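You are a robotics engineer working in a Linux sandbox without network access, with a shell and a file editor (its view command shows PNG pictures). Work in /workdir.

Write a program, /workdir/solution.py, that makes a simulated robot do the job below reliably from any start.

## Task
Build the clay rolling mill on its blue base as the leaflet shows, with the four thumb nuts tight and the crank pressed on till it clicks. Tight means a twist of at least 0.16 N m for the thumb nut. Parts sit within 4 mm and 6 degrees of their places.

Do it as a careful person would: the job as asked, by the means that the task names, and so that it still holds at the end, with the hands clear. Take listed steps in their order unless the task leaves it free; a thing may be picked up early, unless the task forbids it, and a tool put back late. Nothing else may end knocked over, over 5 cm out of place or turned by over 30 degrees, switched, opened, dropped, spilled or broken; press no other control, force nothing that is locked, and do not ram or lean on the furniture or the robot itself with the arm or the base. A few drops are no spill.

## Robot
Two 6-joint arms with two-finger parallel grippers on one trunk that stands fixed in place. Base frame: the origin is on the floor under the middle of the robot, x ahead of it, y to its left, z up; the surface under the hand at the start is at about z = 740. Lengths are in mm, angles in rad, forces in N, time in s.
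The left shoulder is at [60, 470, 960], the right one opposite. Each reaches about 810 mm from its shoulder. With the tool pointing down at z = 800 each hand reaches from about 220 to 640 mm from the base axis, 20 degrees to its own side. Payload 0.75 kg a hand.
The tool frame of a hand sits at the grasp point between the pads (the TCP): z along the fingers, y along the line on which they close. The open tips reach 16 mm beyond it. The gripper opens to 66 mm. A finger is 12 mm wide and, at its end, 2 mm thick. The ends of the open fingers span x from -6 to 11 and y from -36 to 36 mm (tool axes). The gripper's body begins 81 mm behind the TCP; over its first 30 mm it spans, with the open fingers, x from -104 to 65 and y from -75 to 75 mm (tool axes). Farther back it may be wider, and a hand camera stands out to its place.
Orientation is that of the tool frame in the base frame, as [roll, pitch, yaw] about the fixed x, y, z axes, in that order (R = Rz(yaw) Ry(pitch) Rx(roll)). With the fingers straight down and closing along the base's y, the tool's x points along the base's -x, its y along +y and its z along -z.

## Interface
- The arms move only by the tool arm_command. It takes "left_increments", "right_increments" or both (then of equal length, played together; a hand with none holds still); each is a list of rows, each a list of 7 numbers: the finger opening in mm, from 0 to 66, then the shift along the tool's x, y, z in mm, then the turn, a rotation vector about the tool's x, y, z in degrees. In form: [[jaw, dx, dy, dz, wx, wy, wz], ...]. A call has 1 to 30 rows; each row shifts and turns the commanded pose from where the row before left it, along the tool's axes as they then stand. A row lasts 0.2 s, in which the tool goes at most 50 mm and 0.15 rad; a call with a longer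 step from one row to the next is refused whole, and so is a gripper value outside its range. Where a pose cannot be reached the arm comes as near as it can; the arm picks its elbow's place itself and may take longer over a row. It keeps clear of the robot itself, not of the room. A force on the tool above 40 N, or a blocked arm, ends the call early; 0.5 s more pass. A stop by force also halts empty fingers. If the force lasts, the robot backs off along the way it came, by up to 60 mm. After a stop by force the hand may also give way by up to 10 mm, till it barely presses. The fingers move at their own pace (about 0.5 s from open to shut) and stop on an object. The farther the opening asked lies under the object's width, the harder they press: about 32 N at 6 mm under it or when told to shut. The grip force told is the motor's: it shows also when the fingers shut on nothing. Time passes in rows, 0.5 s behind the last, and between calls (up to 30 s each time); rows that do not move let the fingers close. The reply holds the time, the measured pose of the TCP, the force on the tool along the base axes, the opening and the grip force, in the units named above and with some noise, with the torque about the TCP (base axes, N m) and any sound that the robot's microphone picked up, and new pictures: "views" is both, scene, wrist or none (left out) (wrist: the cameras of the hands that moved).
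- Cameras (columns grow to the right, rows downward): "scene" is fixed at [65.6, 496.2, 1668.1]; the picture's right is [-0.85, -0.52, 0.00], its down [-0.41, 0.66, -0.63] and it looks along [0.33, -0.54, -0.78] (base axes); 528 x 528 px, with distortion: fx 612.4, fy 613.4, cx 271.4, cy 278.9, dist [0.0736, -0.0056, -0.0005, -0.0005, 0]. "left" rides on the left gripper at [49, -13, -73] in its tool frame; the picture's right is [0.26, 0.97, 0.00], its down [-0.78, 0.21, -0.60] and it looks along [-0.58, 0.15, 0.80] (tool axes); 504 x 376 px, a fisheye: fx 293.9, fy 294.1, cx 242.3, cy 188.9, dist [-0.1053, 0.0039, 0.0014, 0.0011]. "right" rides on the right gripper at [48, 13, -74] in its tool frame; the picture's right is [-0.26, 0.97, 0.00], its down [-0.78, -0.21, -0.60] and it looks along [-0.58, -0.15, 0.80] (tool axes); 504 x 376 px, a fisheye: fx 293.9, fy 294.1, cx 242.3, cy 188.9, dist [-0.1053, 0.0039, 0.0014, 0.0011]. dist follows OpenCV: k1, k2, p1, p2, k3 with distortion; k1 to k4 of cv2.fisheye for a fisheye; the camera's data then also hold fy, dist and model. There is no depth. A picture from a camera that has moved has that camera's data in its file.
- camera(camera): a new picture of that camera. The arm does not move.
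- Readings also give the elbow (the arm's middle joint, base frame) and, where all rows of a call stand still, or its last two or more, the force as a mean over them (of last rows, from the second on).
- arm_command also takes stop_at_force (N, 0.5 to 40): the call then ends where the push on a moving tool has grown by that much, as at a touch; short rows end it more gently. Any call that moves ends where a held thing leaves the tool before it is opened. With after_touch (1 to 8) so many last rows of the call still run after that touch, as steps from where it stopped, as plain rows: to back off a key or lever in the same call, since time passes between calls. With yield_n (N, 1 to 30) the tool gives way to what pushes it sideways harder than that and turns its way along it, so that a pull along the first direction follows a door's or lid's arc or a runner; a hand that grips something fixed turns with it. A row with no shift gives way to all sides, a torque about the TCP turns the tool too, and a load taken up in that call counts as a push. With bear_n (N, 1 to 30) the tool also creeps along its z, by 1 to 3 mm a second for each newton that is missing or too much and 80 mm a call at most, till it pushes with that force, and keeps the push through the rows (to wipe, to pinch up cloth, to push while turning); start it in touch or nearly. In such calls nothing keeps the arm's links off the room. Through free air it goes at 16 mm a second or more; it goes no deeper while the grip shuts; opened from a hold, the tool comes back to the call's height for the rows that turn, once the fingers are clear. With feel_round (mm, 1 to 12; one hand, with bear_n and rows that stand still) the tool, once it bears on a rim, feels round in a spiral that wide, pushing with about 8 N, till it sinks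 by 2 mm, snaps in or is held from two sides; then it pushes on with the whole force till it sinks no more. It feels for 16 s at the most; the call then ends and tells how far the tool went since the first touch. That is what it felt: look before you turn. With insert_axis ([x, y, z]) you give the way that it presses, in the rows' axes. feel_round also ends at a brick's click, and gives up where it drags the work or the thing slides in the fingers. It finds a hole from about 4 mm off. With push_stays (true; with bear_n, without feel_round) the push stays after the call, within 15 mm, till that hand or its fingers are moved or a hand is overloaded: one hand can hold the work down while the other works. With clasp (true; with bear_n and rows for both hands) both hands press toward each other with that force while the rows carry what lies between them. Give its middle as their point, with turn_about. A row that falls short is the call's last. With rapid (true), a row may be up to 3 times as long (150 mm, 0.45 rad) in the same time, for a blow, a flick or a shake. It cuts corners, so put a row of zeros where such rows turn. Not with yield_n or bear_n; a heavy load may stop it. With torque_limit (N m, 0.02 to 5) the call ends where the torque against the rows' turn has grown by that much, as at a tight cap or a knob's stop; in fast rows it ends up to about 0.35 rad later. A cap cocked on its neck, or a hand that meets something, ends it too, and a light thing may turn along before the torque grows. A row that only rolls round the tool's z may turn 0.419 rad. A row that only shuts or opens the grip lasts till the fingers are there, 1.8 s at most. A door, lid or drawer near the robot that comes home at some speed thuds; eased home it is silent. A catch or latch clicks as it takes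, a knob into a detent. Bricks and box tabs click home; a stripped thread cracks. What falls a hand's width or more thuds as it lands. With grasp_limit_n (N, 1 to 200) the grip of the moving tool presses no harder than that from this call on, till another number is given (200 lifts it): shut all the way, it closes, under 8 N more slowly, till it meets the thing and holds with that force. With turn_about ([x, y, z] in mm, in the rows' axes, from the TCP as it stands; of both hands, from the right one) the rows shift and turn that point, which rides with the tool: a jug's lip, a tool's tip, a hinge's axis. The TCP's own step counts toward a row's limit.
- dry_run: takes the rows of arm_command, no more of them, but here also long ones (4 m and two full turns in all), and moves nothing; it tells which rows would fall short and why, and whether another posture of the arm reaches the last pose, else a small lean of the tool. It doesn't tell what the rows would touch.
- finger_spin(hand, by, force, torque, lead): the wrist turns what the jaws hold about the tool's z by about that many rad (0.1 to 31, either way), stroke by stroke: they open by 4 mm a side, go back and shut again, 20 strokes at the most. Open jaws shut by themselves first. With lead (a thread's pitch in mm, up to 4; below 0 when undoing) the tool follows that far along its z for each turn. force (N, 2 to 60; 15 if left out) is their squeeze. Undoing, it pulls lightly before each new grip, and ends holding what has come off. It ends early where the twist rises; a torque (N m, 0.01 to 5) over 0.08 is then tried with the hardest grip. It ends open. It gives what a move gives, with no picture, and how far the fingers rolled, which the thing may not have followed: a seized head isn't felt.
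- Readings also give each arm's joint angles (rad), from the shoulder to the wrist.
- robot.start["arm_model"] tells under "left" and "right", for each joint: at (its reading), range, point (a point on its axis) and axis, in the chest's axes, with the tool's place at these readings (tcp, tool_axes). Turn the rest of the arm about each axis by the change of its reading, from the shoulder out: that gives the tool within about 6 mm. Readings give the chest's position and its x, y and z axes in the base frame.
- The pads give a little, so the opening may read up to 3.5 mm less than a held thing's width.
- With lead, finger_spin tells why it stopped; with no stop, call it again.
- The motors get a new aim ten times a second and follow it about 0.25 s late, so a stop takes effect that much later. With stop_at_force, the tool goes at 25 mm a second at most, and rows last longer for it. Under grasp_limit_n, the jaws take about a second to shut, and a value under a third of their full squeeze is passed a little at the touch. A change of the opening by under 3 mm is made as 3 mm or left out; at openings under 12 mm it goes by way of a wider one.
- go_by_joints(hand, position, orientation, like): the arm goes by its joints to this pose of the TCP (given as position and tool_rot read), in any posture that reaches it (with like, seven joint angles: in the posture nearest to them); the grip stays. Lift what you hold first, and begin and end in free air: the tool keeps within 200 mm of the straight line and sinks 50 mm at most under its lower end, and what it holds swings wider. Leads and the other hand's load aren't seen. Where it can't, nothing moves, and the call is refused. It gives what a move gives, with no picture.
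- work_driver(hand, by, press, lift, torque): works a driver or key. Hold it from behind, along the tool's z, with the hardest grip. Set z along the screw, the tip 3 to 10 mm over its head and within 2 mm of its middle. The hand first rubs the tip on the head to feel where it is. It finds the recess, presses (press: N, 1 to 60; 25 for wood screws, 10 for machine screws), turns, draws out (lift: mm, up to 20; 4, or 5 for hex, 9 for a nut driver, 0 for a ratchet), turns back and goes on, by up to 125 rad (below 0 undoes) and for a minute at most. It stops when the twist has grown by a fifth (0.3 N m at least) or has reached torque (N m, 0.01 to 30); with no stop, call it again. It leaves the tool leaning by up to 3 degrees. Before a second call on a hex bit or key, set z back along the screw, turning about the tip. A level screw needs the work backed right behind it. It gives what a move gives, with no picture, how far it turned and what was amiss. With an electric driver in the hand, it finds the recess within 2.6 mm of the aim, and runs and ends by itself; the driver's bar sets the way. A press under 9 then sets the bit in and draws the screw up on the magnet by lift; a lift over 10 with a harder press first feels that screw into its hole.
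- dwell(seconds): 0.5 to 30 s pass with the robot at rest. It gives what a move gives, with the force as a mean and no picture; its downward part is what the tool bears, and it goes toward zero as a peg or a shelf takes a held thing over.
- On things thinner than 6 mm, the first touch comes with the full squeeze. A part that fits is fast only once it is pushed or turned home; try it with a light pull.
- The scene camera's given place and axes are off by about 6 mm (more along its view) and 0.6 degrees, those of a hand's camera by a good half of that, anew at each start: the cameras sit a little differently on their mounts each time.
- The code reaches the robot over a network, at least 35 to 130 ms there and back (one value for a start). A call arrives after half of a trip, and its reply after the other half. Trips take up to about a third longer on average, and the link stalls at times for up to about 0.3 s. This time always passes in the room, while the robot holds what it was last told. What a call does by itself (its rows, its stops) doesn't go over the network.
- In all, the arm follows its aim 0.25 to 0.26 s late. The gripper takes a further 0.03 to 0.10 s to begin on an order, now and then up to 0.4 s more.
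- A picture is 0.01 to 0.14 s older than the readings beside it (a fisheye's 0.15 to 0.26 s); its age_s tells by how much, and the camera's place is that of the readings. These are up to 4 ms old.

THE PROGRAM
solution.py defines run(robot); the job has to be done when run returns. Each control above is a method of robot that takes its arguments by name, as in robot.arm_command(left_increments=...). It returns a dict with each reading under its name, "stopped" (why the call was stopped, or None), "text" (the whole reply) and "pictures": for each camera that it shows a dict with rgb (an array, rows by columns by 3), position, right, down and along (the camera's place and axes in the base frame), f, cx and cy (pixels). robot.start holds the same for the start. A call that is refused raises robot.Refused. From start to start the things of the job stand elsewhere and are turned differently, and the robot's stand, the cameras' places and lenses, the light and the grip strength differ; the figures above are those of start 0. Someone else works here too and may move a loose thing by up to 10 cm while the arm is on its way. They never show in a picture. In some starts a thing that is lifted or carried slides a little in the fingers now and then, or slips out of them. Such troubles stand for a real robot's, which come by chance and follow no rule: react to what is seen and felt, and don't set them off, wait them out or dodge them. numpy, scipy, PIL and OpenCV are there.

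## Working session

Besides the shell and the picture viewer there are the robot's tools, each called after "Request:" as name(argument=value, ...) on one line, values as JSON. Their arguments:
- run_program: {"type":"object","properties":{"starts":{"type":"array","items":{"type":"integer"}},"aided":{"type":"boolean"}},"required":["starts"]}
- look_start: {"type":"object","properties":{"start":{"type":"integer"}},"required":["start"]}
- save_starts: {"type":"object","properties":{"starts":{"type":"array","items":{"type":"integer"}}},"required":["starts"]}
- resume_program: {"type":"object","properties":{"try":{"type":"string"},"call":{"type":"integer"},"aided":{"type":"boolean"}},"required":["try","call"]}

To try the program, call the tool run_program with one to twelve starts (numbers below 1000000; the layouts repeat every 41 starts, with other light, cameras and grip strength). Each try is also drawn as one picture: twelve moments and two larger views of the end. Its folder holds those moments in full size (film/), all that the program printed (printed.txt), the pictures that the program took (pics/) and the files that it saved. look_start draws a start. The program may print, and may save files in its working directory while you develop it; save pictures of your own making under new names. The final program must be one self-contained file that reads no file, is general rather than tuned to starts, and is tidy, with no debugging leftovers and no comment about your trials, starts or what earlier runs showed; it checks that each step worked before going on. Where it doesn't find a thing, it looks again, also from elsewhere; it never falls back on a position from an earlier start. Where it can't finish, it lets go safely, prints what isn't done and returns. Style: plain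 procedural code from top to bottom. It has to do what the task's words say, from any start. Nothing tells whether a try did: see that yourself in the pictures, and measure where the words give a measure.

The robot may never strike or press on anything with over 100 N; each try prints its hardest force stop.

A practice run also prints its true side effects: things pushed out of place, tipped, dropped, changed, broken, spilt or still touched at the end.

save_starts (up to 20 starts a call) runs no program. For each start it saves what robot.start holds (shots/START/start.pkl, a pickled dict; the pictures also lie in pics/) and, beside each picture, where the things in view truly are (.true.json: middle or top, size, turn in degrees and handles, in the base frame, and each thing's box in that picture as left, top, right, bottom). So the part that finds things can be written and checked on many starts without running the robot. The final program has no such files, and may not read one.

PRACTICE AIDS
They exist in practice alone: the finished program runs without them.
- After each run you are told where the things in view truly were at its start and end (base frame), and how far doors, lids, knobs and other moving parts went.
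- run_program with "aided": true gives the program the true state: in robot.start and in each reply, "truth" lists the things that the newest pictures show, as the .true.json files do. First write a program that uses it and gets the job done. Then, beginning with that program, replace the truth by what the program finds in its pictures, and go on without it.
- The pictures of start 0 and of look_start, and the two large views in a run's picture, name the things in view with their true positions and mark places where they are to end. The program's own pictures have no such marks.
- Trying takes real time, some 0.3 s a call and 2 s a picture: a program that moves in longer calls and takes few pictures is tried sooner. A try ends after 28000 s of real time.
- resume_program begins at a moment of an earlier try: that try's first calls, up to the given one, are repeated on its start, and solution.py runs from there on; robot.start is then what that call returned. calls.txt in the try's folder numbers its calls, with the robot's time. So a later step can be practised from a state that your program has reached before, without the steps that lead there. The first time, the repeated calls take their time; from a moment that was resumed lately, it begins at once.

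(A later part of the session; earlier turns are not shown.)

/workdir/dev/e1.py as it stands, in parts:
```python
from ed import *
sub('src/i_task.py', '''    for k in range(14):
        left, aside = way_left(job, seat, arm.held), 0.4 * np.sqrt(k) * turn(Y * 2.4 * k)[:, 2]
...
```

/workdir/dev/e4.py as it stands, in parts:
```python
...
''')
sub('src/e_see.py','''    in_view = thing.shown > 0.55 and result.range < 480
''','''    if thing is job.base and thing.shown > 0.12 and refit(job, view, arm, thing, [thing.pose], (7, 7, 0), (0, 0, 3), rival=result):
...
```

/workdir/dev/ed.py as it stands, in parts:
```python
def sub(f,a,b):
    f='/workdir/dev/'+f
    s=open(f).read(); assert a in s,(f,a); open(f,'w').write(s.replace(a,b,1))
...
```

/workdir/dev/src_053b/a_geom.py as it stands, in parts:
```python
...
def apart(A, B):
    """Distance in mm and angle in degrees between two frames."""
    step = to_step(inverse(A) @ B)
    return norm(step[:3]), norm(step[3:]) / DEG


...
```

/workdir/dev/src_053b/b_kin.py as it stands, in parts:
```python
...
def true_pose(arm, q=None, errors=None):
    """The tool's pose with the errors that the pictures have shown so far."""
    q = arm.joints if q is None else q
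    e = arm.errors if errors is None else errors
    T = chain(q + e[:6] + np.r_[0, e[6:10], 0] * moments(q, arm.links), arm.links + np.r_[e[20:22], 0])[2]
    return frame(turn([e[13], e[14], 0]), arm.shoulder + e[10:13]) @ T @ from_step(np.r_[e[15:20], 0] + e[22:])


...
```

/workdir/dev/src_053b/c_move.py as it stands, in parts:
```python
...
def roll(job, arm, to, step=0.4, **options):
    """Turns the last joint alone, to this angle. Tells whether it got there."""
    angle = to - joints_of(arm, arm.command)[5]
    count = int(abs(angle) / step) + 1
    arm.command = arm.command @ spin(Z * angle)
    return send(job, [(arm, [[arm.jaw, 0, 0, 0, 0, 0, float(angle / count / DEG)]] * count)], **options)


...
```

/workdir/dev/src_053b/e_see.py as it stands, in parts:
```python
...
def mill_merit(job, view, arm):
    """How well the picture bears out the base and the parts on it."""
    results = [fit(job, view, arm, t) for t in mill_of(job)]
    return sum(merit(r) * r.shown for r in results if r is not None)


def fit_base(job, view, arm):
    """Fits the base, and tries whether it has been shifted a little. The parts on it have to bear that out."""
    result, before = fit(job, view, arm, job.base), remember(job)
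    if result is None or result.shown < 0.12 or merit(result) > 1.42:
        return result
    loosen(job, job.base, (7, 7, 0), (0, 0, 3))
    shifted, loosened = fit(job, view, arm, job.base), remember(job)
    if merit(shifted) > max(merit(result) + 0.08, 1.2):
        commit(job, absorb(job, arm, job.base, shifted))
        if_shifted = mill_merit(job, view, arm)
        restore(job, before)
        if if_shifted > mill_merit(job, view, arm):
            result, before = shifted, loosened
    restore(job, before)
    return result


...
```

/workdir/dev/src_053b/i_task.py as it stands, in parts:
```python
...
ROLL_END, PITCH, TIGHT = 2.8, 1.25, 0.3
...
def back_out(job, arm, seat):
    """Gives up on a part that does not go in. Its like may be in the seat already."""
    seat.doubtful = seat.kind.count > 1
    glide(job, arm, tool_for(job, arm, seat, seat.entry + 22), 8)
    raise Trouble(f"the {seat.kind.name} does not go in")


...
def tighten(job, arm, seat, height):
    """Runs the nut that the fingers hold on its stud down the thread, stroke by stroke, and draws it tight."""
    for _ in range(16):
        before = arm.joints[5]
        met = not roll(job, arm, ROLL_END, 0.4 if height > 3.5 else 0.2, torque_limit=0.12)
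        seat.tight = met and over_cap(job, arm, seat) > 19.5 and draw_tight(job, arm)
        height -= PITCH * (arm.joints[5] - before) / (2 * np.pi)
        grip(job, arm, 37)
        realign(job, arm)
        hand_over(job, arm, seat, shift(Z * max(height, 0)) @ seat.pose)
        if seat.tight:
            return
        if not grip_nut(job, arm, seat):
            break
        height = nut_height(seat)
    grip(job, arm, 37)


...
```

```bash
cd /workdir/dev && python3 - <<'E'
from ed import *
sub('src/e_see.py','if if_shifted > mill_merit(job, view, arm):','if if_shifted > mill_merit(job, view, arm) + 0.2:')
sub('src/i_task.py','''        before = arm.joints[5]
        met = not roll(job, arm, ROLL_END, 0.4 if height > 3.5 else 0.2, torque_limit=0.12)
''','''        before, start = arm.joints[5], true_pose(arm)
        met = not roll(job, arm, ROLL_END, 0.4 if height > 3.5 else 0.2, torque_limit=0.12)
        if arm.held is not None and apart(start, true_pose(arm))[0] > 8:
            back_out(job, arm, seat)
''')
E
./mk.sh; cat src/ef_fallen.py src/f_plan.py
```

```text
# ---------------------------------------------------------------- things that have fallen

def stray_colour(job, view, kind):
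    """Where a picture shows a kind's colour that no known thing accounts for, and where known things cover it."""
    own, covered = np.zeros((2, *view.free.shape), bool)
    for thing in job.things:
        own |= silhouette(view, thing.kind, inverse(view.camera) @ place_of(thing), kind.colour)
        covered |= silhouette(view, thing.kind, inverse(view.camera) @ place_of(thing))
    colour = (view.colours[kind.colour] & view.free & ~grow(own, 3)).astype(np.uint8)
    return cv2.morphologyEx(colour, cv2.MORPH_OPEN, np.ones((3, 3))) > 0, covered | ~view.free


def stray_places(job, view, kind):
    """The places on the table where such patches show that are about as large as a thing of this kind."""
    _, _, stats, centres = cv2.connectedComponentsWithStats(stray_colour(job, view, kind)[0].astype(np.uint8))
    places = []
    for area, uv in zip(stats[1:, cv2.CC_STAT_AREA], centres[1:]):
        p = on_plane(view, uv, TABLE + 15)
        far = norm(p - view.camera[:3, 3])
        fitting = 0.2 < area * (far / view.lens["f"] / kind.radius) ** 2 < 6
        on_table = job.bare[np.linalg.norm(GRID - p, axis=1) < 40].any() or norm(p - spot(job.base)) < 130
        if fitting and far < 450 and on_table and abs(p[1]) < 500 and in_work_area(job, p):
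            places.append(p)
    return places


def colour_votes(views, P):
    """For each point, how far the pictures agree that it belongs to a stray patch."""
    return sum(pixels(view.votes, project(view.lens, apply(inverse(view.camera), P.reshape(-1, 3))))
               for view in views).reshape(P.shape[:-1])


def fall_guesses(kind, p, views):
    """Poses near p that lie within the stray patches: for each stance some flat on the table and some propped up."""
    space = np.array(list(product(range(-70, 71, 4), range(-70, 71, 4), range(2, 130, 4)))) + [*p[:2], TABLE]
    votes = colour_votes(views, space)
    best = space[np.argmax(votes - np.linalg.norm(space - p, axis=1) / 150)]
    centre = np.vstack([best, space[(votes > 1.5) & (np.linalg.norm(space - best, axis=1) < 1.5 * kind.radius)]]).mean(0)
    skin = kind.skin[kind.paint == kind.colour]
    middle, random, guesses = skin.mean(0), np.random.default_rng(0), []
    skin = random.choice(skin - middle, 90)
    for stance, propped in product(kind.stances, (False, True)):
        R = np.array([turn(Z * yaw) @ stance.pose[:3, :3] for yaw in np.arange(0, stance.period, 24 * DEG)])
        c = np.tile([*centre[:2], centre[2] if propped else TABLE + apply(stance.pose, middle)[2]], (len(R), 1))
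        for spread in np.geomspace(9, 0.7, 18):
            steps = spread * random.normal(size=(len(R), 14, 6)) * [1, 1, propped, 0.6 * propped, 0.6 * propped, 1]
            steps[:, 0] = 0
            turns = Rotation.from_rotvec(steps[..., 3:].reshape(-1, 3) / max(kind.radius, 40)).as_matrix()
            R, c = turns.reshape(len(R), -1, 3, 3) @ R[:, None], c[:, None] + steps[..., :3]
            P = skin @ R.swapaxes(2, 3) + c[:, :, None]
            score = colour_votes(views, P).mean(2) - np.maximum(0, TABLE - P[..., 2].min(2)) / 10
            R, c, score = (a[np.arange(len(a)), score.argmax(1)] for a in (R, c, score))
        guesses += [(frame(R[k], c[k]) @ shift(-middle), propped) for k in np.argsort(-score)[:3]]
    return guesses


def likeness(view, kind, result):
    """How well a fit explains a picture: by its edges, and by the stray patch that it covers."""
    shape = silhouette(view, kind, result.C, kind.colour) & (view.votes != 0)
    patch = (view.votes > 0) & grow(shape, 8)
    overlap = (shape & patch).sum() / max(1, (shape | patch).sum())
    return (result.support + result.agreement + 2 * overlap) * (overlap > 0.2)


def try_guess(job, kind, T, propped, shots, keep=False):
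    """Fits a new thing at T to several pictures, and tells how well that went. Unless it is kept, nothing changes."""
    before = remember(job)
    thing, merits = add_thing(job, kind, T, 3, 5), [0.0]
    loosen(job, thing, (0, 0, 3 * propped), (6 * propped, 6 * propped, 0))
    for arm, reply, view in shots:
        take_readings(arm, reply)
        arm.slopes = None
        result = fit(job, view, arm, thing)
        if convincing(result):
            merits.append(likeness(view, kind, result) - 0.12 * propped)
            if keep:
                accept(job, view, arm, thing, result)
            else:
                commit(job, absorb(job, arm, thing, result))
    over_the_table = in_work_area(job, middle_of(thing))
    if not keep:
        restore(job, before)
    return sum(merits) * over_the_table


def find_fallen(job, kind, p, shots):
    """Finds out afresh, from several close pictures, how a thing near p lies: on any side, and on anything."""
    for thing in of_kind(job, kind):
        if thing.carrier is None and (thing.doubtful or thing.missed) and norm(middle_of(thing) - p) < 30 + kind.radius:
            forget(job, thing)
    for _, _, view in shots:
        colour, covered = stray_colour(job, view, kind)
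        away = cv2.distanceTransform((~colour).astype(np.uint8), cv2.DIST_L2, 3)
        view.votes = np.where(colour, 1, np.where(covered, 0, -np.minimum(away / 5, 2)))
    tried = [(try_guess(job, kind, *guess, shots), guess) for guess in fall_guesses(kind, p, [view for _, _, view in shots])]
    score, guess = max(tried, key=lambda t: t[0] + 0.1 * t[1][0][2, 2])
    if score > 5:
        try_guess(job, kind, *guess, shots, keep=True)
        job.things[-1].doubtful = False
    note_reply(job, job.reply)

# ---------------------------------------------------------------- planning grips and paths

EASY_REACH, FULL_REACH, TRUNK = 530.0, 594.0, 160.0
JOINT_MARGIN = np.array([0.3, 0.022, 0.07, 0.13, 0.17, 0.05])
HAND = [box((-28, 28), (-77, 77), (-125, -81)), box((-32, 32), (-32, 32), (-235, -125)),
        box((-106, -28), (-25, 25), (-140, -87)), box((28, 66), (-26, 26), (-100, -70)),
        box((-28, -8), (-35, 35), (-81, -72)), box((8, 28), (-35, 35), (-81, -72))]
HAND_CORNERS = np.vstack([list(product(*zip(s.a, s.b))) for s in HAND])
# Fingers that come in askew turn a part into line as they close. These are such tilts and turns, each with its cost.
STRAIGHT = [(0, 0, 0)]
ROUGH = sorted((abs(a) / 5 + abs(b) / 4, a * DEG, b * DEG) for a, b in product((0, 12, -12, 24, -24), (0, 22, -22, 42, -42)))
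ASKEW = [tilt for tilt in ROUGH if abs(tilt[2]) < 30 * DEG]


def make_holds(points, width, leans, closes_along_x=False, tilts=STRAIGHT):
    """Ways to hold a thing, as tool frames in its own frame, with the lean about the closing line."""
    base = pointing((0, 0, 0), 90.0 * closes_along_x)
    return [Record(tool=shift(p) @ base @ spin(-Y * lean * DEG), width=width, lean=lean, tilts=tilts,
                   cost=cost + abs(lean) / 20 + (lean / 35) ** 2) for p, cost in points for lean in leans]


def equip_kinds():
    """Gives each kind its holds, and the turns that leave it alike."""
    leans, half_turn = (0, 10, -10, 20, -20, 30, -30, 40, -40, 50), [np.eye(4), spin(Z * np.pi)]
    for kind in KINDS:
        kind.alike = half_turn
    for kind in (BEARING, SPACER, CAP):
        top = kind.solids[0].b[2]
        kind.holds = make_holds([((x, 0, top + up), abs(x) / 8 + abs(up + 4) / 12)
                                 for x, up in ((0, -4), (0, 1), (-15, -2), (15, -2), (-30, -2))], 20, leans, tilts=ASKEW)
    for kind in (IDLER, DRIVER):
        kind.holds = make_holds([((0, 0, 8), 0), ((0, 0, 12), 1), ((0, -14, 11), 1.5), ((0, 14, 11), 1.5)], 32, leans, True)
        kind.holds += [Record(**{**vars(h), "tool": spin(Z * np.pi) @ h.tool}) for h in kind.holds]
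        kind.alike = [spin(Y * a * DEG) for a in (0, 12, -12, 24, -24)]
    IDLER.alike = IDLER.alike + [spin(Z * np.pi) @ S for S in IDLER.alike]
    BOARD.holds = make_holds([((0, y, 65.5), abs(y) / 20) for y in (0, -25, 25)], 52, leans, True)
    BOARD.holds += make_holds([((0, s * 48.2, 70), 2.5) for s in PAIR], 52, leans, True)
    BOARD.holds += make_holds([((x, s * 48.2, 74), 3 + abs(x) / 8) for s in PAIR for x in (0, -17, 17)], 7.7, leans)
    NUT.holds = make_holds([((0, 0, 20.5), 0)], 25, (0,))
    for lean in (10, 20, 30, 38, 46, 53):
        NUT.holds += make_holds([(apply(pointing(Z * 12, 0, lean), (-3.5, 0, -9 - lean / 20)), 0)], 25, (lean,))
    NUT.alike = [spin(Z * a * DEG) for a in range(0, 360, 15)]
    CRANK.holds = []
    for lean, side in product((-30, -20, -10, 0, 10), PAIR):
        tip = pointing((21 + 0.12 * lean, -20, 2), 90 - 90 * side, side * lean)
        CRANK.holds += [Record(tool=tip @ shift((-3.8, 0, -17)), width=7.5, lean=lean, tilts=STRAIGHT,
                               cost=2 - 2 * side + (lean + 30) / 7)]
    CRANK.alike = [np.eye(4)]


def hand_corners(T, gap):
    return apply(T, np.vstack([[(x, s * (gap / 2 + 2), 17) for x in (-2, 9) for s in PAIR], HAND_CORNERS]))


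def over_table(corners):
    return min(corners[:4, 2].min() - TABLE + 2, corners[4:, 2].min() - TABLE - 8)


def add_stance(kind, turned, then, pinches):
    """Adds a way of lying toppled, turned by these degrees, with the stance that follows on the way up.

    A pinch is a point for the pads' middle, the bearing toward which the fingers lean for that step, and the width there.
    """
    def suits(stance, hold):
        lying = shift(Z * TABLE) @ stance.pose
        return max(over_table(hand_corners(lying @ S @ hold.tool, hold.width)) for S in kind.alike) > 2

    T = spin(np.multiply(turned, DEG))
    stance = Record(pose=shift(-Z * apply(T, kind.cloud)[:, 2].min()) @ T, period=2 * np.pi, then=then, holds=[])
    for (p, bearing, width), lean in product(pinches, (1, -1, 20, -20, 30, -30, 40, -40, 50, -50, 60, -60)):
        p = apply(stance.pose, p)
        tool = pointing(p, bearing + 180 * (lean < 0), lean) @ shift((-3.5, 0, -9))
        face = max(np.vstack([T[:3, :3].T, -T[:3, :3].T]), key=lambda n: n @ tool[:3, 1])
        tool = spin(np.cross(tool[:3, 1], face), p) @ tool
        tool[2, 3] += max(0, 2.5 - hand_corners(tool, width)[:4, 2].min())
        hold = Record(tool=inverse(stance.pose) @ tool, width=width, lean=lean, tilts=STRAIGHT, cost=abs(lean) / 40)
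        stance.holds += [hold] * bool(suits(stance, hold))
    stance.onward = [hold for hold in stance.holds if hold.width == pinches[0][2] and suits(then, hold)]
    kind.stances.append(stance)
    return stance


def equip_stances():
    """Gives each kind the ways in which it can lie, first the one in which it is laid out."""
    for kind in KINDS[1:]:
        kind.stances = [Record(pose=shift(Z * z), period=kind.period, then=None, holds=kind.holds, onward=kind.holds)
                        for z in ((kind.lies, 16) if kind in (IDLER, DRIVER) else (kind.lies,))]
        kind.standing = kind.stances[-1]
    for kind in (BEARING, SPACER, CAP):
        top = kind.solids[0].b[2]
        end = add_stance(kind, (0, 90, 0), kind.standing, [((-24, 0, top - 9), 180, 20), ((-24, 0, top / 2), 90, top)])
        add_stance(kind, (90, 0, 0), end, [((-14, 2, top / 2), 0, top), ((14, 2, top / 2), 180, top)])
        if kind is not SPACER:
            add_stance(kind, (180, 0, 0), end, [((-24, 0, 9), 0, 20)])
    add_stance(BOARD, (0, 71.4, 0), BOARD.standing,
               [*(((-15, s * 48.2, 65.5), 180, 7.7) for s in PAIR), *(((-16, s * 47, 59.5), 90, 21) for s in PAIR)])
    end = add_stance(BOARD, (65.3, 0, 0), BOARD.standing,
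                     [((0, 48.2, 60), 90, 52), ((0, 20, 55), 90, 52), ((0, 47, 59.5), 0, 21)])
    add_stance(BOARD, (180, 0, 0), end, [((0, 18, 14), 90, 19)])
    side = add_stance(NUT, (0, 90, 0), NUT.standing, [(Z * 12, 180, 25), (Z * 9, 90, 17)])
    add_stance(NUT, (0, 53, 0), NUT.standing, [(Z * 12, 180, 25)])
    add_stance(NUT, (0, 180, 0), side, [(Z * 12, 180, 25)])


equip_kinds()
equip_stances()


def strain(arm, T, grace=0.0):
    """How awkward a pose is for an arm; infinite where it cannot get there."""
    far = reach(arm, T)
    if far > FULL_REACH + 2 * grace:
        return np.inf
    q = joints_of(arm, T)
    if far > FULL_REACH - 12 or q[1] > JOINT_HIGH[1] - 0.08:
        q = joints_for(arm, T)
    room = (np.minimum(q - JOINT_LOW, JOINT_HIGH - q) - JOINT_MARGIN).min()
    return np.inf if room < 0 else (max(0, far - EASY_REACH) / 28) ** 2 + max(0, 1 - room / 0.3) * 2 + abs(q[5]) / 4


def cloud_of(things):
    return np.vstack([np.zeros((0, 3))] + [apply(place_of(t), t.kind.cloud) for t in things])


def obstacles(job, *leave_out):
    return cloud_of([t for t in job.things if not any(t is o for o in leave_out) and not in_hand(t)])


def in_hand(thing):
    return thing.carrier is not None and thing.carrier.kind is None


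def hand_distance(Q, gap):
    """Distance of points, given in the tool frame, from the hand."""
    x, y, back = Q[:, 0] - 3, np.abs(Q[:, 1]) - gap / 2, 17 - Q[:, 2]
    width = np.maximum(-x - np.minimum(5 + 0.36 * back, 31), x - np.minimum(6.5 + 0.27 * back, 24))
    out = np.c_[0.95 * width, np.maximum(-y, 0.92 * (y - np.minimum(2.2 + 0.43 * back, 26))), np.abs(back - 49) - 49]
    finger = np.linalg.norm(np.maximum(out, 0), axis=1) + np.minimum(out.max(1), 0)
    return np.minimum(finger, distance(HAND, Q))


def clearance(job, T, gap, cloud, load=None):
    """How far the hand at T, and the thing that it holds, keep from table, trunk, leaflet and the points."""
    corners = hand_corners(T, gap)
    low, high = corners.min(0) - 30, corners.max(0) + 30
    room = min(over_table(corners), corners[:, 0].min() - TRUNK + 10)
    facing = corners[np.abs(corners[:, 1] - job.leaflet[1]) < 230]
    if len(facing):
        room = min(room, (job.leaflet[0] + 0.3 * (facing[:, 2] - TABLE) - facing[:, 0]).min())
    near = cloud[((cloud > low) & (cloud < high)).all(1)]
    if len(near):
        room = min(room, hand_distance(apply(inverse(T), near), gap).min())
    if load is not None:
        carried = T @ load.pose
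        near = cloud[np.linalg.norm(cloud - apply(carried, load.kind.middle), axis=1) < load.kind.radius + 30]
        room = min(room, apply(carried, load.kind.cloud)[:, 2].min() - TABLE,
                   distance(load.kind.solids, apply(inverse(carried), near)).min(initial=30))
    return room


def crowding(room):
    return np.inf if room < 1.0 else 2 * max(0, 1 - room / 5) ** 2


def backed(T, by):
    return T @ shift(-Z * by)


def way_to_take(job, arm, kind, T, hold, cloud, rough=False):
    """The best tool pose for taking a thing at T with this hold."""
    best = Record(cost=np.inf)
    for extra, sideways, round_about in ROUGH if rough else hold.tilts:
        if extra >= best.cost:
            break
        tilt = sideways * np.cross(hold.tool[:3, 1], T[2, :3]) + round_about * T[2, :3]
        tools = [(spin(tilt, apply(S @ hold.tool, 10 * Z)) @ S @ hold.tool, S) for S in kind.alike]
        options = [(strain(arm, T @ tool) + extra + norm(S[:2, 2]), tool, S) for tool, S in tools]
        for cost, tool, S in sorted(options, key=lambda o: o[0]):
            for rank, spare in enumerate((17, 28, 38) if extra else (14, 9)):
                if cost + rank < best.cost and joints_of(arm, backed(T @ tool, 65))[2] < JOINT_HIGH[2] - 0.03:
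                    jaw = min(66, hold.width + spare)
                    total = cost + rank + crowding(min(clearance(job, backed(T @ tool, by), jaw, cloud) for by in (0, 20, 45)))
                    if total < best.cost:
                        best = Record(cost=total, arm=arm, hold=hold, jaw=jaw, tool=tool, held=inverse(S @ hold.tool))
    return best


def way_to_put(job, arm, goals, tool, width, cloud, drops=(0,), rise=25, grace=0.0):
    """The best of the goal poses for a thing that is held with the tool at `tool` in its frame."""
    best = Record(cost=np.inf)
    for cost, k in sorted((strain(arm, shift(Z * rise) @ T @ tool, grace) + extra, k) for k, (T, extra) in enumerate(goals)):
        T = goals[k][0]
        for drop in drops:
            if cost + drop / 8 < best.cost:
                room = grace + min(clearance(job, shift(Z * (drop + up)) @ T @ tool, width + 4, cloud) for up in (0, rise / 2))
                if cost + drop / 8 + crowding(room) < best.cost:
                    best = Record(cost=cost + drop / 8 + crowding(room), goal=T, drop=drop)
    return best


def alike_goals(kind, T):
    return [(T @ S, norm(S[:2, 2])) for S in kind.alike]


def way_to_fit(job, arm, seat, site, tool, width, cloud, grace=0.0):
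    """The best way of bringing a held thing to its seat on a mill at `site`."""
    kind, T = seat.kind, site @ seat.pose
    lean = np.arccos(min(1, -tool[2, 2])) / DEG
    if kind is NUT and lean > 5 or kind is BOARD and width < 20:
        return Record(cost=np.inf)
    if kind is CRANK:
        # With its arm raised and the fingers leaning toward the gap between the nuts, there is most room for them.
        raised = (11.5 if tool[0, 0] < 0 else 15) * DEG - np.arctan2(tool[0, 2], -tool[2, 2])
        goals = [(shift(-8 * T[:3, 1]) @ T @ spin(-Y * raised), 0)]
        way = way_to_put(job, arm, goals, tool, width, cloud, grace=grace + 4, rise=0)
        return Record(cost=way.cost, goal=T @ spin(-Y * raised), drop=0)
    drops = (0, 4, 8, 12, 15) if kind in (BEARING, SPACER, CAP) else (0,)
    rise = 20 if kind is NUT else 0.6 * (TABLE + STUD_TOP - T[2, 3])
    return way_to_put(job, arm, alike_goals(kind, T), tool, width, cloud, drops, rise, grace)


def fitting_holds(job, seat, site, cloud):
    """The holds with which an arm could bring a part to this seat, best first."""
    ways = [(hold.cost + way_to_fit(job, arm, seat, site, hold.tool, hold.width, cloud).cost, arm, hold)
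            for arm in job.arms for hold in seat.kind.holds if abs(hold.lean) <= (20 if seat.entry > 20 else 30)]
    if min(w[0] for w in ways) == np.inf:
        raise Trouble(f"no hand reaches the place of the {seat.kind.name}")
    return sorted((w for w in ways if w[0] < np.inf), key=lambda w: w[0])


def direct_way(job, kind, T, fitting, cloud):
    """The best way of taking a thing at T that also suits its seat."""
    best = Record(cost=np.inf)
    cloud = np.vstack([cloud, apply(T, kind.cloud)])
    for cost, arm, hold in fitting:
        if cost < best.cost:
            way = way_to_take(job, arm, kind, T, hold, cloud)
            way.cost += cost
            best = way if way.cost < best.cost else best
    return best


def find_bounds(job):
    """The table's near edge and the foot of the leaflet, from the map of the bare table."""
    x, y = (GRID[:, :2] - spot(job.base)[:2]).T
    rows = np.unique(GRID[:, 0])
    bare = np.array([job.bare[m].sum() / max(1, job.watched[m].sum()) for m in (
        (GRID[:, 0] == row) & (np.abs(y) < 170) for row in rows)]) > 0.6
    behind = rows[~bare & (rows > spot(job.base)[0] + 130)]
    job.edge = rows[bare].min() - 5
    job.leaflet = behind.min(initial=rows[-1]) - 5, spot(job.base)[1]


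def bare_table(job):
    """A map of how far each place is from anything but the bare table."""
    bare = (job.bare >= 1) & (job.bare >= 0.6 * job.watched)
    bare = cv2.morphologyEx(np.pad(bare.reshape(65, -1), 1).astype(np.uint8), cv2.MORPH_CLOSE, np.ones((3, 3)))
    bare[[0, -1]], bare[:, [0, -1]] = 0, 0
    return 10 * cv2.distanceTransform(bare, cv2.DIST_L2, 5)[1:-1, 1:-1].ravel() - 5


def grid_index(P):
    cell = np.clip(np.round((P[:, :2] - GRID[0, :2]) / 10).astype(int), 0, (64, 120))
    return cell[:, 0] * 121 + cell[:, 1]


def free_table(job, cloud):
    """A map of how far each place is from all these points and from the edges of the bare table."""
    free = np.ones(len(GRID), np.uint8)
    free[grid_index(cloud)] = 0
    return np.minimum(10 * cv2.distanceTransform(free.reshape(65, -1), cv2.DIST_L2, 5).ravel() - 5, bare_table(job))


def ways_to_take(job, thing, holds, *leave_out, rough=False):
    """The best way of taking a thing for each arm and each lean."""
    cloud = obstacles(job, *leave_out)
    ways = [way_to_take(job, arm, thing.kind, place_of(thing), hold, cloud, rough) for arm in job.arms for hold in holds]
    best = {}
    for way in sorted((w for w in ways if w.cost < np.inf), key=lambda w: w.cost + w.hold.cost):
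        best.setdefault((way.arm.name, way.hold.lean), way)
    return list(best.values())


def way_round(job, thing, takes, stance, onward, keep_clear, later):
    """One of the takes and a free place for the thing in this stance, where an onward hold can take it among `later`."""
    kind, cloud = thing.kind, obstacles(job, thing)
    free, options = free_table(job, np.vstack([cloud, keep_clear])), []
    places = (free > 22) & (np.round(GRID[:, :2] / 10) % 2 == 0).all(1) & (np.abs(GRID[:, 1]) < 470)
    for p, yaw in product(GRID[places] if takes else (), np.arange(0, stance.period, 30 * DEG)):
        T = frame(turn(Z * yaw), p) @ stance.pose
        room = free[grid_index(apply(T, kind.cloud[::9]))].min()
        second = min(c + least_strain(arm, kind, T, hold) for c, arm, hold in onward[:4]) if room >= 14 else np.inf
        if second < np.inf:
            extra = 3 * max(0, 1 - room / 35) + norm(p - spot(thing)) / 300
            options += [(w.cost + w.hold.cost + least_strain(w.arm, kind, T, w.hold) + second + extra, extra, w, T)
                        for w in takes[:8]]
    best = Record(cost=np.inf)
    for bound, extra, way, T in sorted(options, key=lambda o: o[0])[:400]:
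        if bound >= best.cost - 0.5:
            break
        put = way_to_put(job, way.arm, alike_goals(kind, T), way.hold.tool, way.hold.width + 6, cloud)
        if put.cost < np.inf:
            cost = way.cost + way.hold.cost + put.cost + extra + direct_way(job, kind, T, onward[:6], later).cost
            best = Record(cost=cost, thing=thing, take=way, goal=put.goal) if cost < best.cost else best
    return best


def least_strain(arm, kind, T, hold):
    if norm(T[:3, 3] - arm.shoulder) > FULL_REACH + 60 + 3 * abs(hold.lean):
        return np.inf
    return min(strain(arm, T @ S @ hold.tool) for S in kind.alike[::1 + (kind is NUT)])


def within_reach(arm, T, limit=FULL_REACH):
    wrist = T[:3, 3] - arm.links[2] * T[:3, 2] - arm.shoulder
    allowed = np.sqrt(max(0, limit ** 2 - wrist[2] ** 2))
    return shift(-unit(wrist * [1, 1, 0]) * max(0, norm(wrist[:2]) - allowed)) @ T


def column(arm, T, heights):
    """Joint readings at these heights over T: plumb above it as far as the arm reaches."""
    limit = max(FULL_REACH, reach(arm, T))
    return joints_along(arm, [T] + [within_reach(arm, shift(Z * (z - T[2, 3])) @ T, limit) for z in heights])[1:]


def path_to(job, arm, T):
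    """A joint path to T that rises as far as needed to pass over everything. A load is kept as low as that allows."""
    def room(q):
        return clearance(job, true_pose(arm, q), arm.jaw, cloud, arm.held)

    here, cloud, last = true_pose(arm), obstacles(job), joints_for(arm, T)
    mm, swing, direct = apart(here, T)[0], np.abs(last - arm.joints).max(), straight(arm, here, T)
    if swing < 0.5 and mm < 120 and min(map(room, direct)) > min(12, room(arm.joints) - 0.5, room(last) - 0.5):
        return direct
    floor = (max if arm.held is None else min)(here[2, 3], T[2, 3])
    heights, count = np.arange(floor, max(floor, 1000) + 15, 15), int(max(mm / 12, swing / 0.06)) + 2
    levels = np.linspace(column(arm, here, heights), column(arm, T, heights), count, axis=1)
    needed = np.array([next((k + 1 for k in reversed(range(len(heights) - 1)) if room(levels[k, j]) < 15), 0)
                       for j in range(count)])
    needed[[0, -1]] = np.maximum(needed[[0, -1]], (np.array([here[2, 3], T[2, 3]]) - floor) // 15)
    steps = np.arange(count)
    chosen = (needed - 2 * np.maximum(0, np.abs(steps - steps[:, None]) - 2)).max(1).clip(0, len(heights) - 1)
    up, down = (column(arm, end, np.linspace(end[2, 3], heights[chosen[k]], 12)) for end, k in ((here, 0), (T, -1)))
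    return up + list(levels[chosen, steps]) + down[::-1]
```

```bash
cd /workdir/dev && cat src/g_order.py
```

```text
# ---------------------------------------------------------------- planning the build

def make_seat(kind, p, entry, out=Z):
    """entry: how far from its seat, in the direction `out`, a part first meets what guides it there."""
    return Record(kind=kind, pose=shift(p), entry=entry, out=out, part=None, fitting=None,
                  doubtful=False, tight=False, done=False)


def make_seats():
    """The parts' places on the base, in the order of the leaflet."""
    def blocks(kind, z):
        return [make_seat(kind, (0, s * STUD_Y, z), STUD_TOP - z) for s in (1, -1)]

    return [*blocks(BEARING, PLATE), make_seat(IDLER, (0, 0, 46), 16),
            *(make_seat(BOARD, (s * POCKET_X, 0, 8), 8) for s in (1, -1)),
            *blocks(SPACER, 46), make_seat(DRIVER, (0, 0, 83), 16), *blocks(CAP, 83),
            *(make_seat(NUT, (t * STUD_X, s * STUD_Y, 113), 13) for s in (1, -1) for t in (1, -1)),
            make_seat(CRANK, (0, -81, 83), 17, -Y)]


def wanted(job, kind):
    return sum(seat.kind is kind and seat.part is None for seat in job.seats)


def loose(job, kind):
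    """The parts of a kind that still lie on the table, from left to right."""
    return sorted([t for t in of_kind(job, kind) if t.carrier is None][:wanted(job, kind)], key=lambda t: -spot(t)[1])


def all_there(job, kind):
    return len(loose(job, kind)) == wanted(job, kind)


def pairs(job):
    """Each empty seat with the loose part that is meant for it."""
    waiting = {kind.name: loose(job, kind) for kind in KINDS}
    return [(seat, waiting[seat.kind.name].pop(0)) for seat in job.seats if seat.part is None and waiting[seat.kind.name]]


def mill_cloud(job, T, seat):
    """The mill on a base at T, as it stands when a seat's turn comes."""
    earlier = job.seats[:[s is seat for s in job.seats].index(True)]
    return apply(T, np.vstack([BASE.cloud] + [apply(s.pose, s.kind.cloud) for s in earlier]))


def along(route):
    return [between(A, B, share) for A, B in zip(route, route[1:]) for share in np.linspace(0, 1, 9)]


def swept(route):
    """Points of the table that the base's plate passes over."""
    plate = np.array(list(product(np.linspace(-75, 75, 17), np.linspace(-90, 90, 19), [0])))
    return np.vstack([apply(T, plate) for T in along(route)])


def in_lane(thing, route):
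    """Whether the base would come too near to a thing on its route."""
    P = apply(place_of(thing), thing.kind.cloud[::3])
    P[:, 2] = np.maximum(TABLE, P[:, 2] - 20)
    gaps = [distance(BASE.solids[:1], apply(inverse(T), P)).min() for T in along(route)]
    return min(gaps) < min(9, gaps[0] - 1)


def awkwardness(job, T):
    """How far the arms have to stretch to the studs and pockets of a base at T."""
    tools = [pointing(apply(T, (s * STUD_X, t * STUD_Y, STUD_TOP + 30))) for s in PAIR for t in PAIR]
    tools.append(pointing(apply(T, (POCKET_X - 25, 0, 80))))
    return sum((max(0, min(reach(arm, tool) for arm in job.arms) - EASY_REACH) / 28) ** 2 for tool in tools)


def route_for_base(job):
    """Poses through which the base can slide to where the arms reach all of it easily."""
    here, options = upright(job.base), []
    nearest = min(max(job.edge + 82, 335), here[0, 3])
    for x, y in product(nearest + np.array([0, 10, 20]), range(-50, 51, 10)):
        goal = shift((x, y, TABLE))
        for route in ([here, goal], [here, shift((x, here[1, 3], TABLE)), goal]):
            kinds = [t.kind for t in job.things if t is not job.base and t.carrier is None and in_lane(t, route)]
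            effort = sum(100 if kind in (REST, IDLER, DRIVER) else 1 for kind in kinds) + 0.3 * len(route)
            options.append((awkwardness(job, goal) + apart(here, goal)[0] / 80 + effort, route))
    return min(options, key=lambda o: o[0])[1]


def stud_hold(job, arm, route):
    """The best pose of the tool, in the base's frame, for drawing it by the near stud on the arm's side."""
    others, best = obstacles(job, job.base), (np.inf, None)
    for height, yaw, lean in product((55, 70, 85), (30, 45, 60, 75), (15, 22, 29, 36, 43)):
        tool = pointing((-STUD_X, arm.side * STUD_Y, height), -arm.side * yaw, lean)
        cost = max(strain(arm, T @ tool) for T in route) + height / 20
        if cost < best[0] and (arm.side * apply(tool, HAND_CORNERS)[:, 1]).min() > 12:
            room = min(clearance(job, backed(T @ tool, by), 26, np.vstack([others, apply(T, BASE.cloud)]))
                       for T in (route[0], between(*route[:2], 0.5), *route[1:]) for by in (0, 20, 40))
            if cost + crowding(room - 2) < best[0]:
                best = cost + crowding(room - 2), tool
    return best[1]


def fitters_of(fitting):
    """The arms that can fit a part without much trouble."""
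    return list({arm.name: arm for cost, arm, _ in fitting if cost < fitting[0][0] + 4}.values())


def for_arms(arms, holds):
    return sorted(((hold.cost, arm, hold) for arm in arms for hold in holds), key=lambda h: h[0])


def way_aside(job, thing, keep_clear, rough=False):
    """A way of moving a thing, as it lies, to any place where the hands can go on with it."""
    stance = stance_of(thing)
    stance = stance if stance.then else thing.kind.standing
    takes = ways_to_take(job, thing, stance.holds, rough=rough)
    return way_round(job, thing, takes, stance, for_arms(job.arms, stance.onward), keep_clear, obstacles(job, thing))


def way_to_free(job, thing, keep_clear):
    """A way of moving aside a neighbour that keeps the hands from a thing; else the thing itself, taken askew."""
    for other in sorted(job.things, key=lambda t: norm(spot(t) - spot(thing)))[1:5]:
        if other.carrier is None and other.kind not in (BASE, REST, IDLER, DRIVER):
            for take in ways_to_take(job, thing, stance_of(thing).holds, other)[:1]:
                tool = place_of(thing) @ take.tool
                hand = apply(tool, np.array(list(product((-20, 20, 60), range(-70, 71, 20), range(-150, 20, 10)))))
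                way = way_aside(job, other, np.vstack([keep_clear, hand]))
                if way.cost < np.inf:
                    return way
    return way_aside(job, thing, keep_clear, rough=True)


def way_to_raise(job, thing, keep_clear):
    """A way of turning a thing that has fallen over onto its next side; else a step toward that."""
    stance = stance_of(thing)
    way = way_round(job, thing, ways_to_take(job, thing, stance.onward), stance.then,
                    for_arms(job.arms, stance.then.onward), keep_clear, obstacles(job, thing))
    if way.cost == np.inf:
        way = way_aside(job, thing, keep_clear)
    return way if way.cost < np.inf else way_to_free(job, thing, keep_clear)


def next_move(job, thing, fitting, mill, keep_clear):
    """Where to set a part down so that it can be fitted to the mill; else a step toward that."""
    if stance_of(thing).then:
        return way_to_raise(job, thing, keep_clear)
    kind, takes, fitters = thing.kind, ways_to_take(job, thing, thing.kind.holds), fitters_of(fitting)
    if not takes:
        return way_to_free(job, thing, keep_clear)
    later = np.vstack([obstacles(job, thing, job.base), mill])
    way = way_round(job, thing, takes, kind.standing, fitting, keep_clear, later)
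    if way.cost == np.inf and not any(w.arm is arm for w in takes for arm in fitters):
        way = way_round(job, thing, takes, kind.standing, for_arms(fitters, kind.holds), GRID[:0], obstacles(job, thing))
    return way_aside(job, thing, keep_clear) if way.cost == np.inf and len(keep_clear) else way


def next_clearing(job, route):
    """The way of moving the next part that has to go before the base is drawn along its route."""
    for seat, thing in sorted(pairs(job), key=lambda pair: abs(spot(pair[1])[1] - route[-1][1, 3]) + spot(pair[1])[0]):
        mill = mill_cloud(job, route[-1], seat)
        seat.fitting = seat.fitting or fitting_holds(job, seat, route[-1], mill)
        holds, cloud = for_arms(fitters_of(seat.fitting), thing.kind.holds), np.vstack([obstacles(job, job.base), mill])
        if thing.kind not in (IDLER, DRIVER) and thing.moves < 3 and (
                in_lane(thing, route) or direct_way(job, thing.kind, place_of(thing), holds, cloud).cost == np.inf):
            way = next_move(job, thing, seat.fitting, mill, swept(route))
            if way.cost < np.inf:
                return way
    return None
```

```bash
cd /workdir/dev && cat src/[a-y]*.py > /tmp/all.py && awk 'length>120' /tmp/all.py | wc -l; awk 'length>125' /tmp/all.py | wc -l; awk 'length>130' /tmp/all.py | wc -l; python3 -m pyflakes /tmp/all.py 2>&1 | head; python3 - <<'E'
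import ast,re,collections
src=open('/tmp/all.py').read(); tree=ast.parse(src)
names=collections.Counter(n.id for n in ast.walk(tree) if isinstance(n,ast.Name) and isinstance(n.ctx,ast.Load))
defs=[n.name for n in tree.body if isinstance(n,(ast.FunctionDef,ast.ClassDef))]
print('unused defs',[d for d in defs if not names[d]])
glob=[t.id for n in tree.body if isinstance(n,ast.Assign) for T in n.targets for t in ast.walk(T) if isinstance(t,ast.Name)]
print('unused globals',[g for g in glob if not names[g]])
loads=collections.Counter(n.attr for n in ast.walk(tree) if isinstance(n,ast.Attribute) and isinstance(n.ctx,ast.Load))
stores={n.attr for n in ast.walk(tree) if isinstance(n,ast.Attribute) and isinstance(n.ctx,ast.Store)}|{k.arg for n in ast.walk(tree) if isinstance(n,ast.Call) and getattr(n.func,'id','')=='Record' for k in n.keywords}
print('unused attrs',[s for s in stores if s and not loads[s]])
for f in tree.body:
    if isinstance(f,ast.FunctionDef):
        used={n.id for n in ast.walk(f) if isinstance(n,ast.Name) and isinstance(n.ctx,ast.Load)}
        un=[a.arg for a in f.args.args if a.arg not in used]+[n.id for n in ast.walk(f) if isinstance(n,ast.Name) and isinstance(n.ctx,ast.Store) and n.id not in used and n.id!='_']
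        if un: print(f.name,un)
        sh=[x for x in {a.arg for a in f.args.args}|{n.id for n in ast.walk(f) if isinstance(n,ast.Name) and isinstance(n.ctx,ast.Store)} if x in defs]
        if sh: print('  shadows',f.name,sh)
print(len(defs))
E
```

```text
29
9
1
python3.13: No module named pyflakes
unused defs ['run']
unused globals []
unused attrs ['number']
  shadows pointing ['roll']
  shadows take_readings ['roll']
  shadows correction ['ease']
  shadows hidden ['along']
  shadows edge_points ['along']
fit ['A']
find_bounds ['x']
  shadows path_to ['swing']
  shadows way_to_free ['take']
  shadows draw_base ['across']
225
```

```bash
cd /workdir/dev && grep -nE '^.{121,}$' src/[a-y]*.py | sed 's/^src\///'
```

```text
b_kin.py:65:    centres, masses = np.array([points[2] / 2, (points[2] + points[4]) / 2, T[:3, 3] - 110 * T[:3, 2]]), (0.008, 0.007, 0.009)
c_move.py:43:    """Sets the arm's aim anew where it stands. Rows are relative, so that any that fell short would tell on all later ones."""
c_move.py:165:    share = np.where(way != arm.way, np.abs(way - arm.way) * [0.6, 0.88, 0.5, 0.6, 0.5, 0.6], stuck * np.array([0, 0.2, 0, 0, 0, 0]))
c_move.py:167:    return play(job, [(arm, [joints_of(arm, arm.command) + active * (0.9 * step + way * share * friction(arm, arm.joints))])])
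e_see.py:74:    view.shades = {**view.colours, "white": (strength < 0.22) & (light > -0.35), "black": (strength < 0.2) & (light < -0.2)}
e_see.py:165:    finger = np.vstack([line((-4.18, 0.9, 8), (-23.84, 6.36, -46), 2.5), line((7.9, 0.08, 16.9), (2.6, 0.08, 16.9), 0.9),
e_see.py:403:    return result.share > 0.4 and result.support > 0.55 and result.shown > 0.12 and result.surprise < (8 if plain else 5.5)
ef_fallen.py:40:    centre = np.vstack([best, space[(votes > 1.5) & (np.linalg.norm(space - best, axis=1) < 1.5 * kind.radius)]]).mean(0)
ef_fallen.py:97:    tried = [(try_guess(job, kind, *guess, shots), guess) for guess in fall_guesses(kind, p, [view for _, _, view in shots])]
f_plan.py:12:ROUGH = sorted((abs(a) / 5 + abs(b) / 4, a * DEG, b * DEG) for a, b in product((0, 12, -12, 24, -24), (0, 22, -22, 42, -42)))
f_plan.py:31:                                 for x, up in ((0, -4), (0, 1), (-15, -2), (15, -2), (-30, -2))], 20, leans, tilts=ASKEW)
f_plan.py:33:        kind.holds = make_holds([((0, 0, 8), 0), ((0, 0, 12), 1), ((0, -14, 11), 1.5), ((0, 14, 11), 1.5)], 32, leans, True)
f_plan.py:63:    A pinch is a point for the pads' middle, the bearing toward which the fingers lean for that step, and the width there.
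f_plan.py:183:                    total = cost + rank + crowding(min(clearance(job, backed(T @ tool, by), jaw, cloud) for by in (0, 20, 45)))
f_plan.py:192:    for cost, k in sorted((strain(arm, shift(Z * rise) @ T @ tool, grace) + extra, k) for k, (T, extra) in enumerate(goals)):
f_plan.py:196:                room = grace + min(clearance(job, shift(Z * (drop + up)) @ T @ tool, width + 4, cloud) for up in (0, rise / 2))
f_plan.py:278:    ways = [way_to_take(job, arm, thing.kind, place_of(thing), hold, cloud, rough) for arm in job.arms for hold in holds]
f_plan.py:286:    """One of the takes and a free place for the thing in this stance, where an onward hold can take it among `later`."""
g_order.py:39:    return [(seat, waiting[seat.kind.name].pop(0)) for seat in job.seats if seat.part is None and waiting[seat.kind.name]]
g_order.py:150:        way = way_round(job, thing, takes, kind.standing, for_arms(fitters, kind.holds), GRID[:0], obstacles(job, thing))
h_hands.py:7:          ((260, 420, 945), 0, -10), ((420, 420, 950), 0, -10), ((520, 320, 960), -25, -10), ((450, 150, 965), -100, 10),
h_hands.py:27:                   for x, y, a in product(range(-105, 106, 35), range(-105, 106, 35), (0, -16, 16)) if np.hypot(x, y) < 125]
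h_hands.py:149:    """Makes sure that the last picture showed the base and the parts on it where they are expected, unless they were hidden."""
i_task.py:127:    """Bears the crank's hub lightly on the end of the shaft and rubs it round there. Tells whether it has slipped on."""
i_task.py:133:        nudge(job, arm, correction(arm, shift(aside) @ tool_for(job, arm, seat, left), arm.held.pose[:3, 3], (0.3,) * 3)[0])
i_task.py:147:        if rub_on(job, arm, seat) if seat.kind is CRANK else feed(job, arm, aside @ tool_for(job, arm, seat, depth), 3) < 3.5:
i_task.py:153:    """Dips one corner of the board's foot into the pocket, slides it into the pocket's corner and stands the board up."""
i_task.py:160:    corners = sorted((np.array([s, t, 0]) for s in PAIR for t in PAIR), key=lambda c: strain(arm, tipped(c, 1, 3, -5), 2.5))
i_task.py:361:    over_seat = fallen is seat.kind and norm((job.last_place[fallen.name] - apply(place_of(job.base), seat.pose[:3, 3]))[:2]) < 15
```

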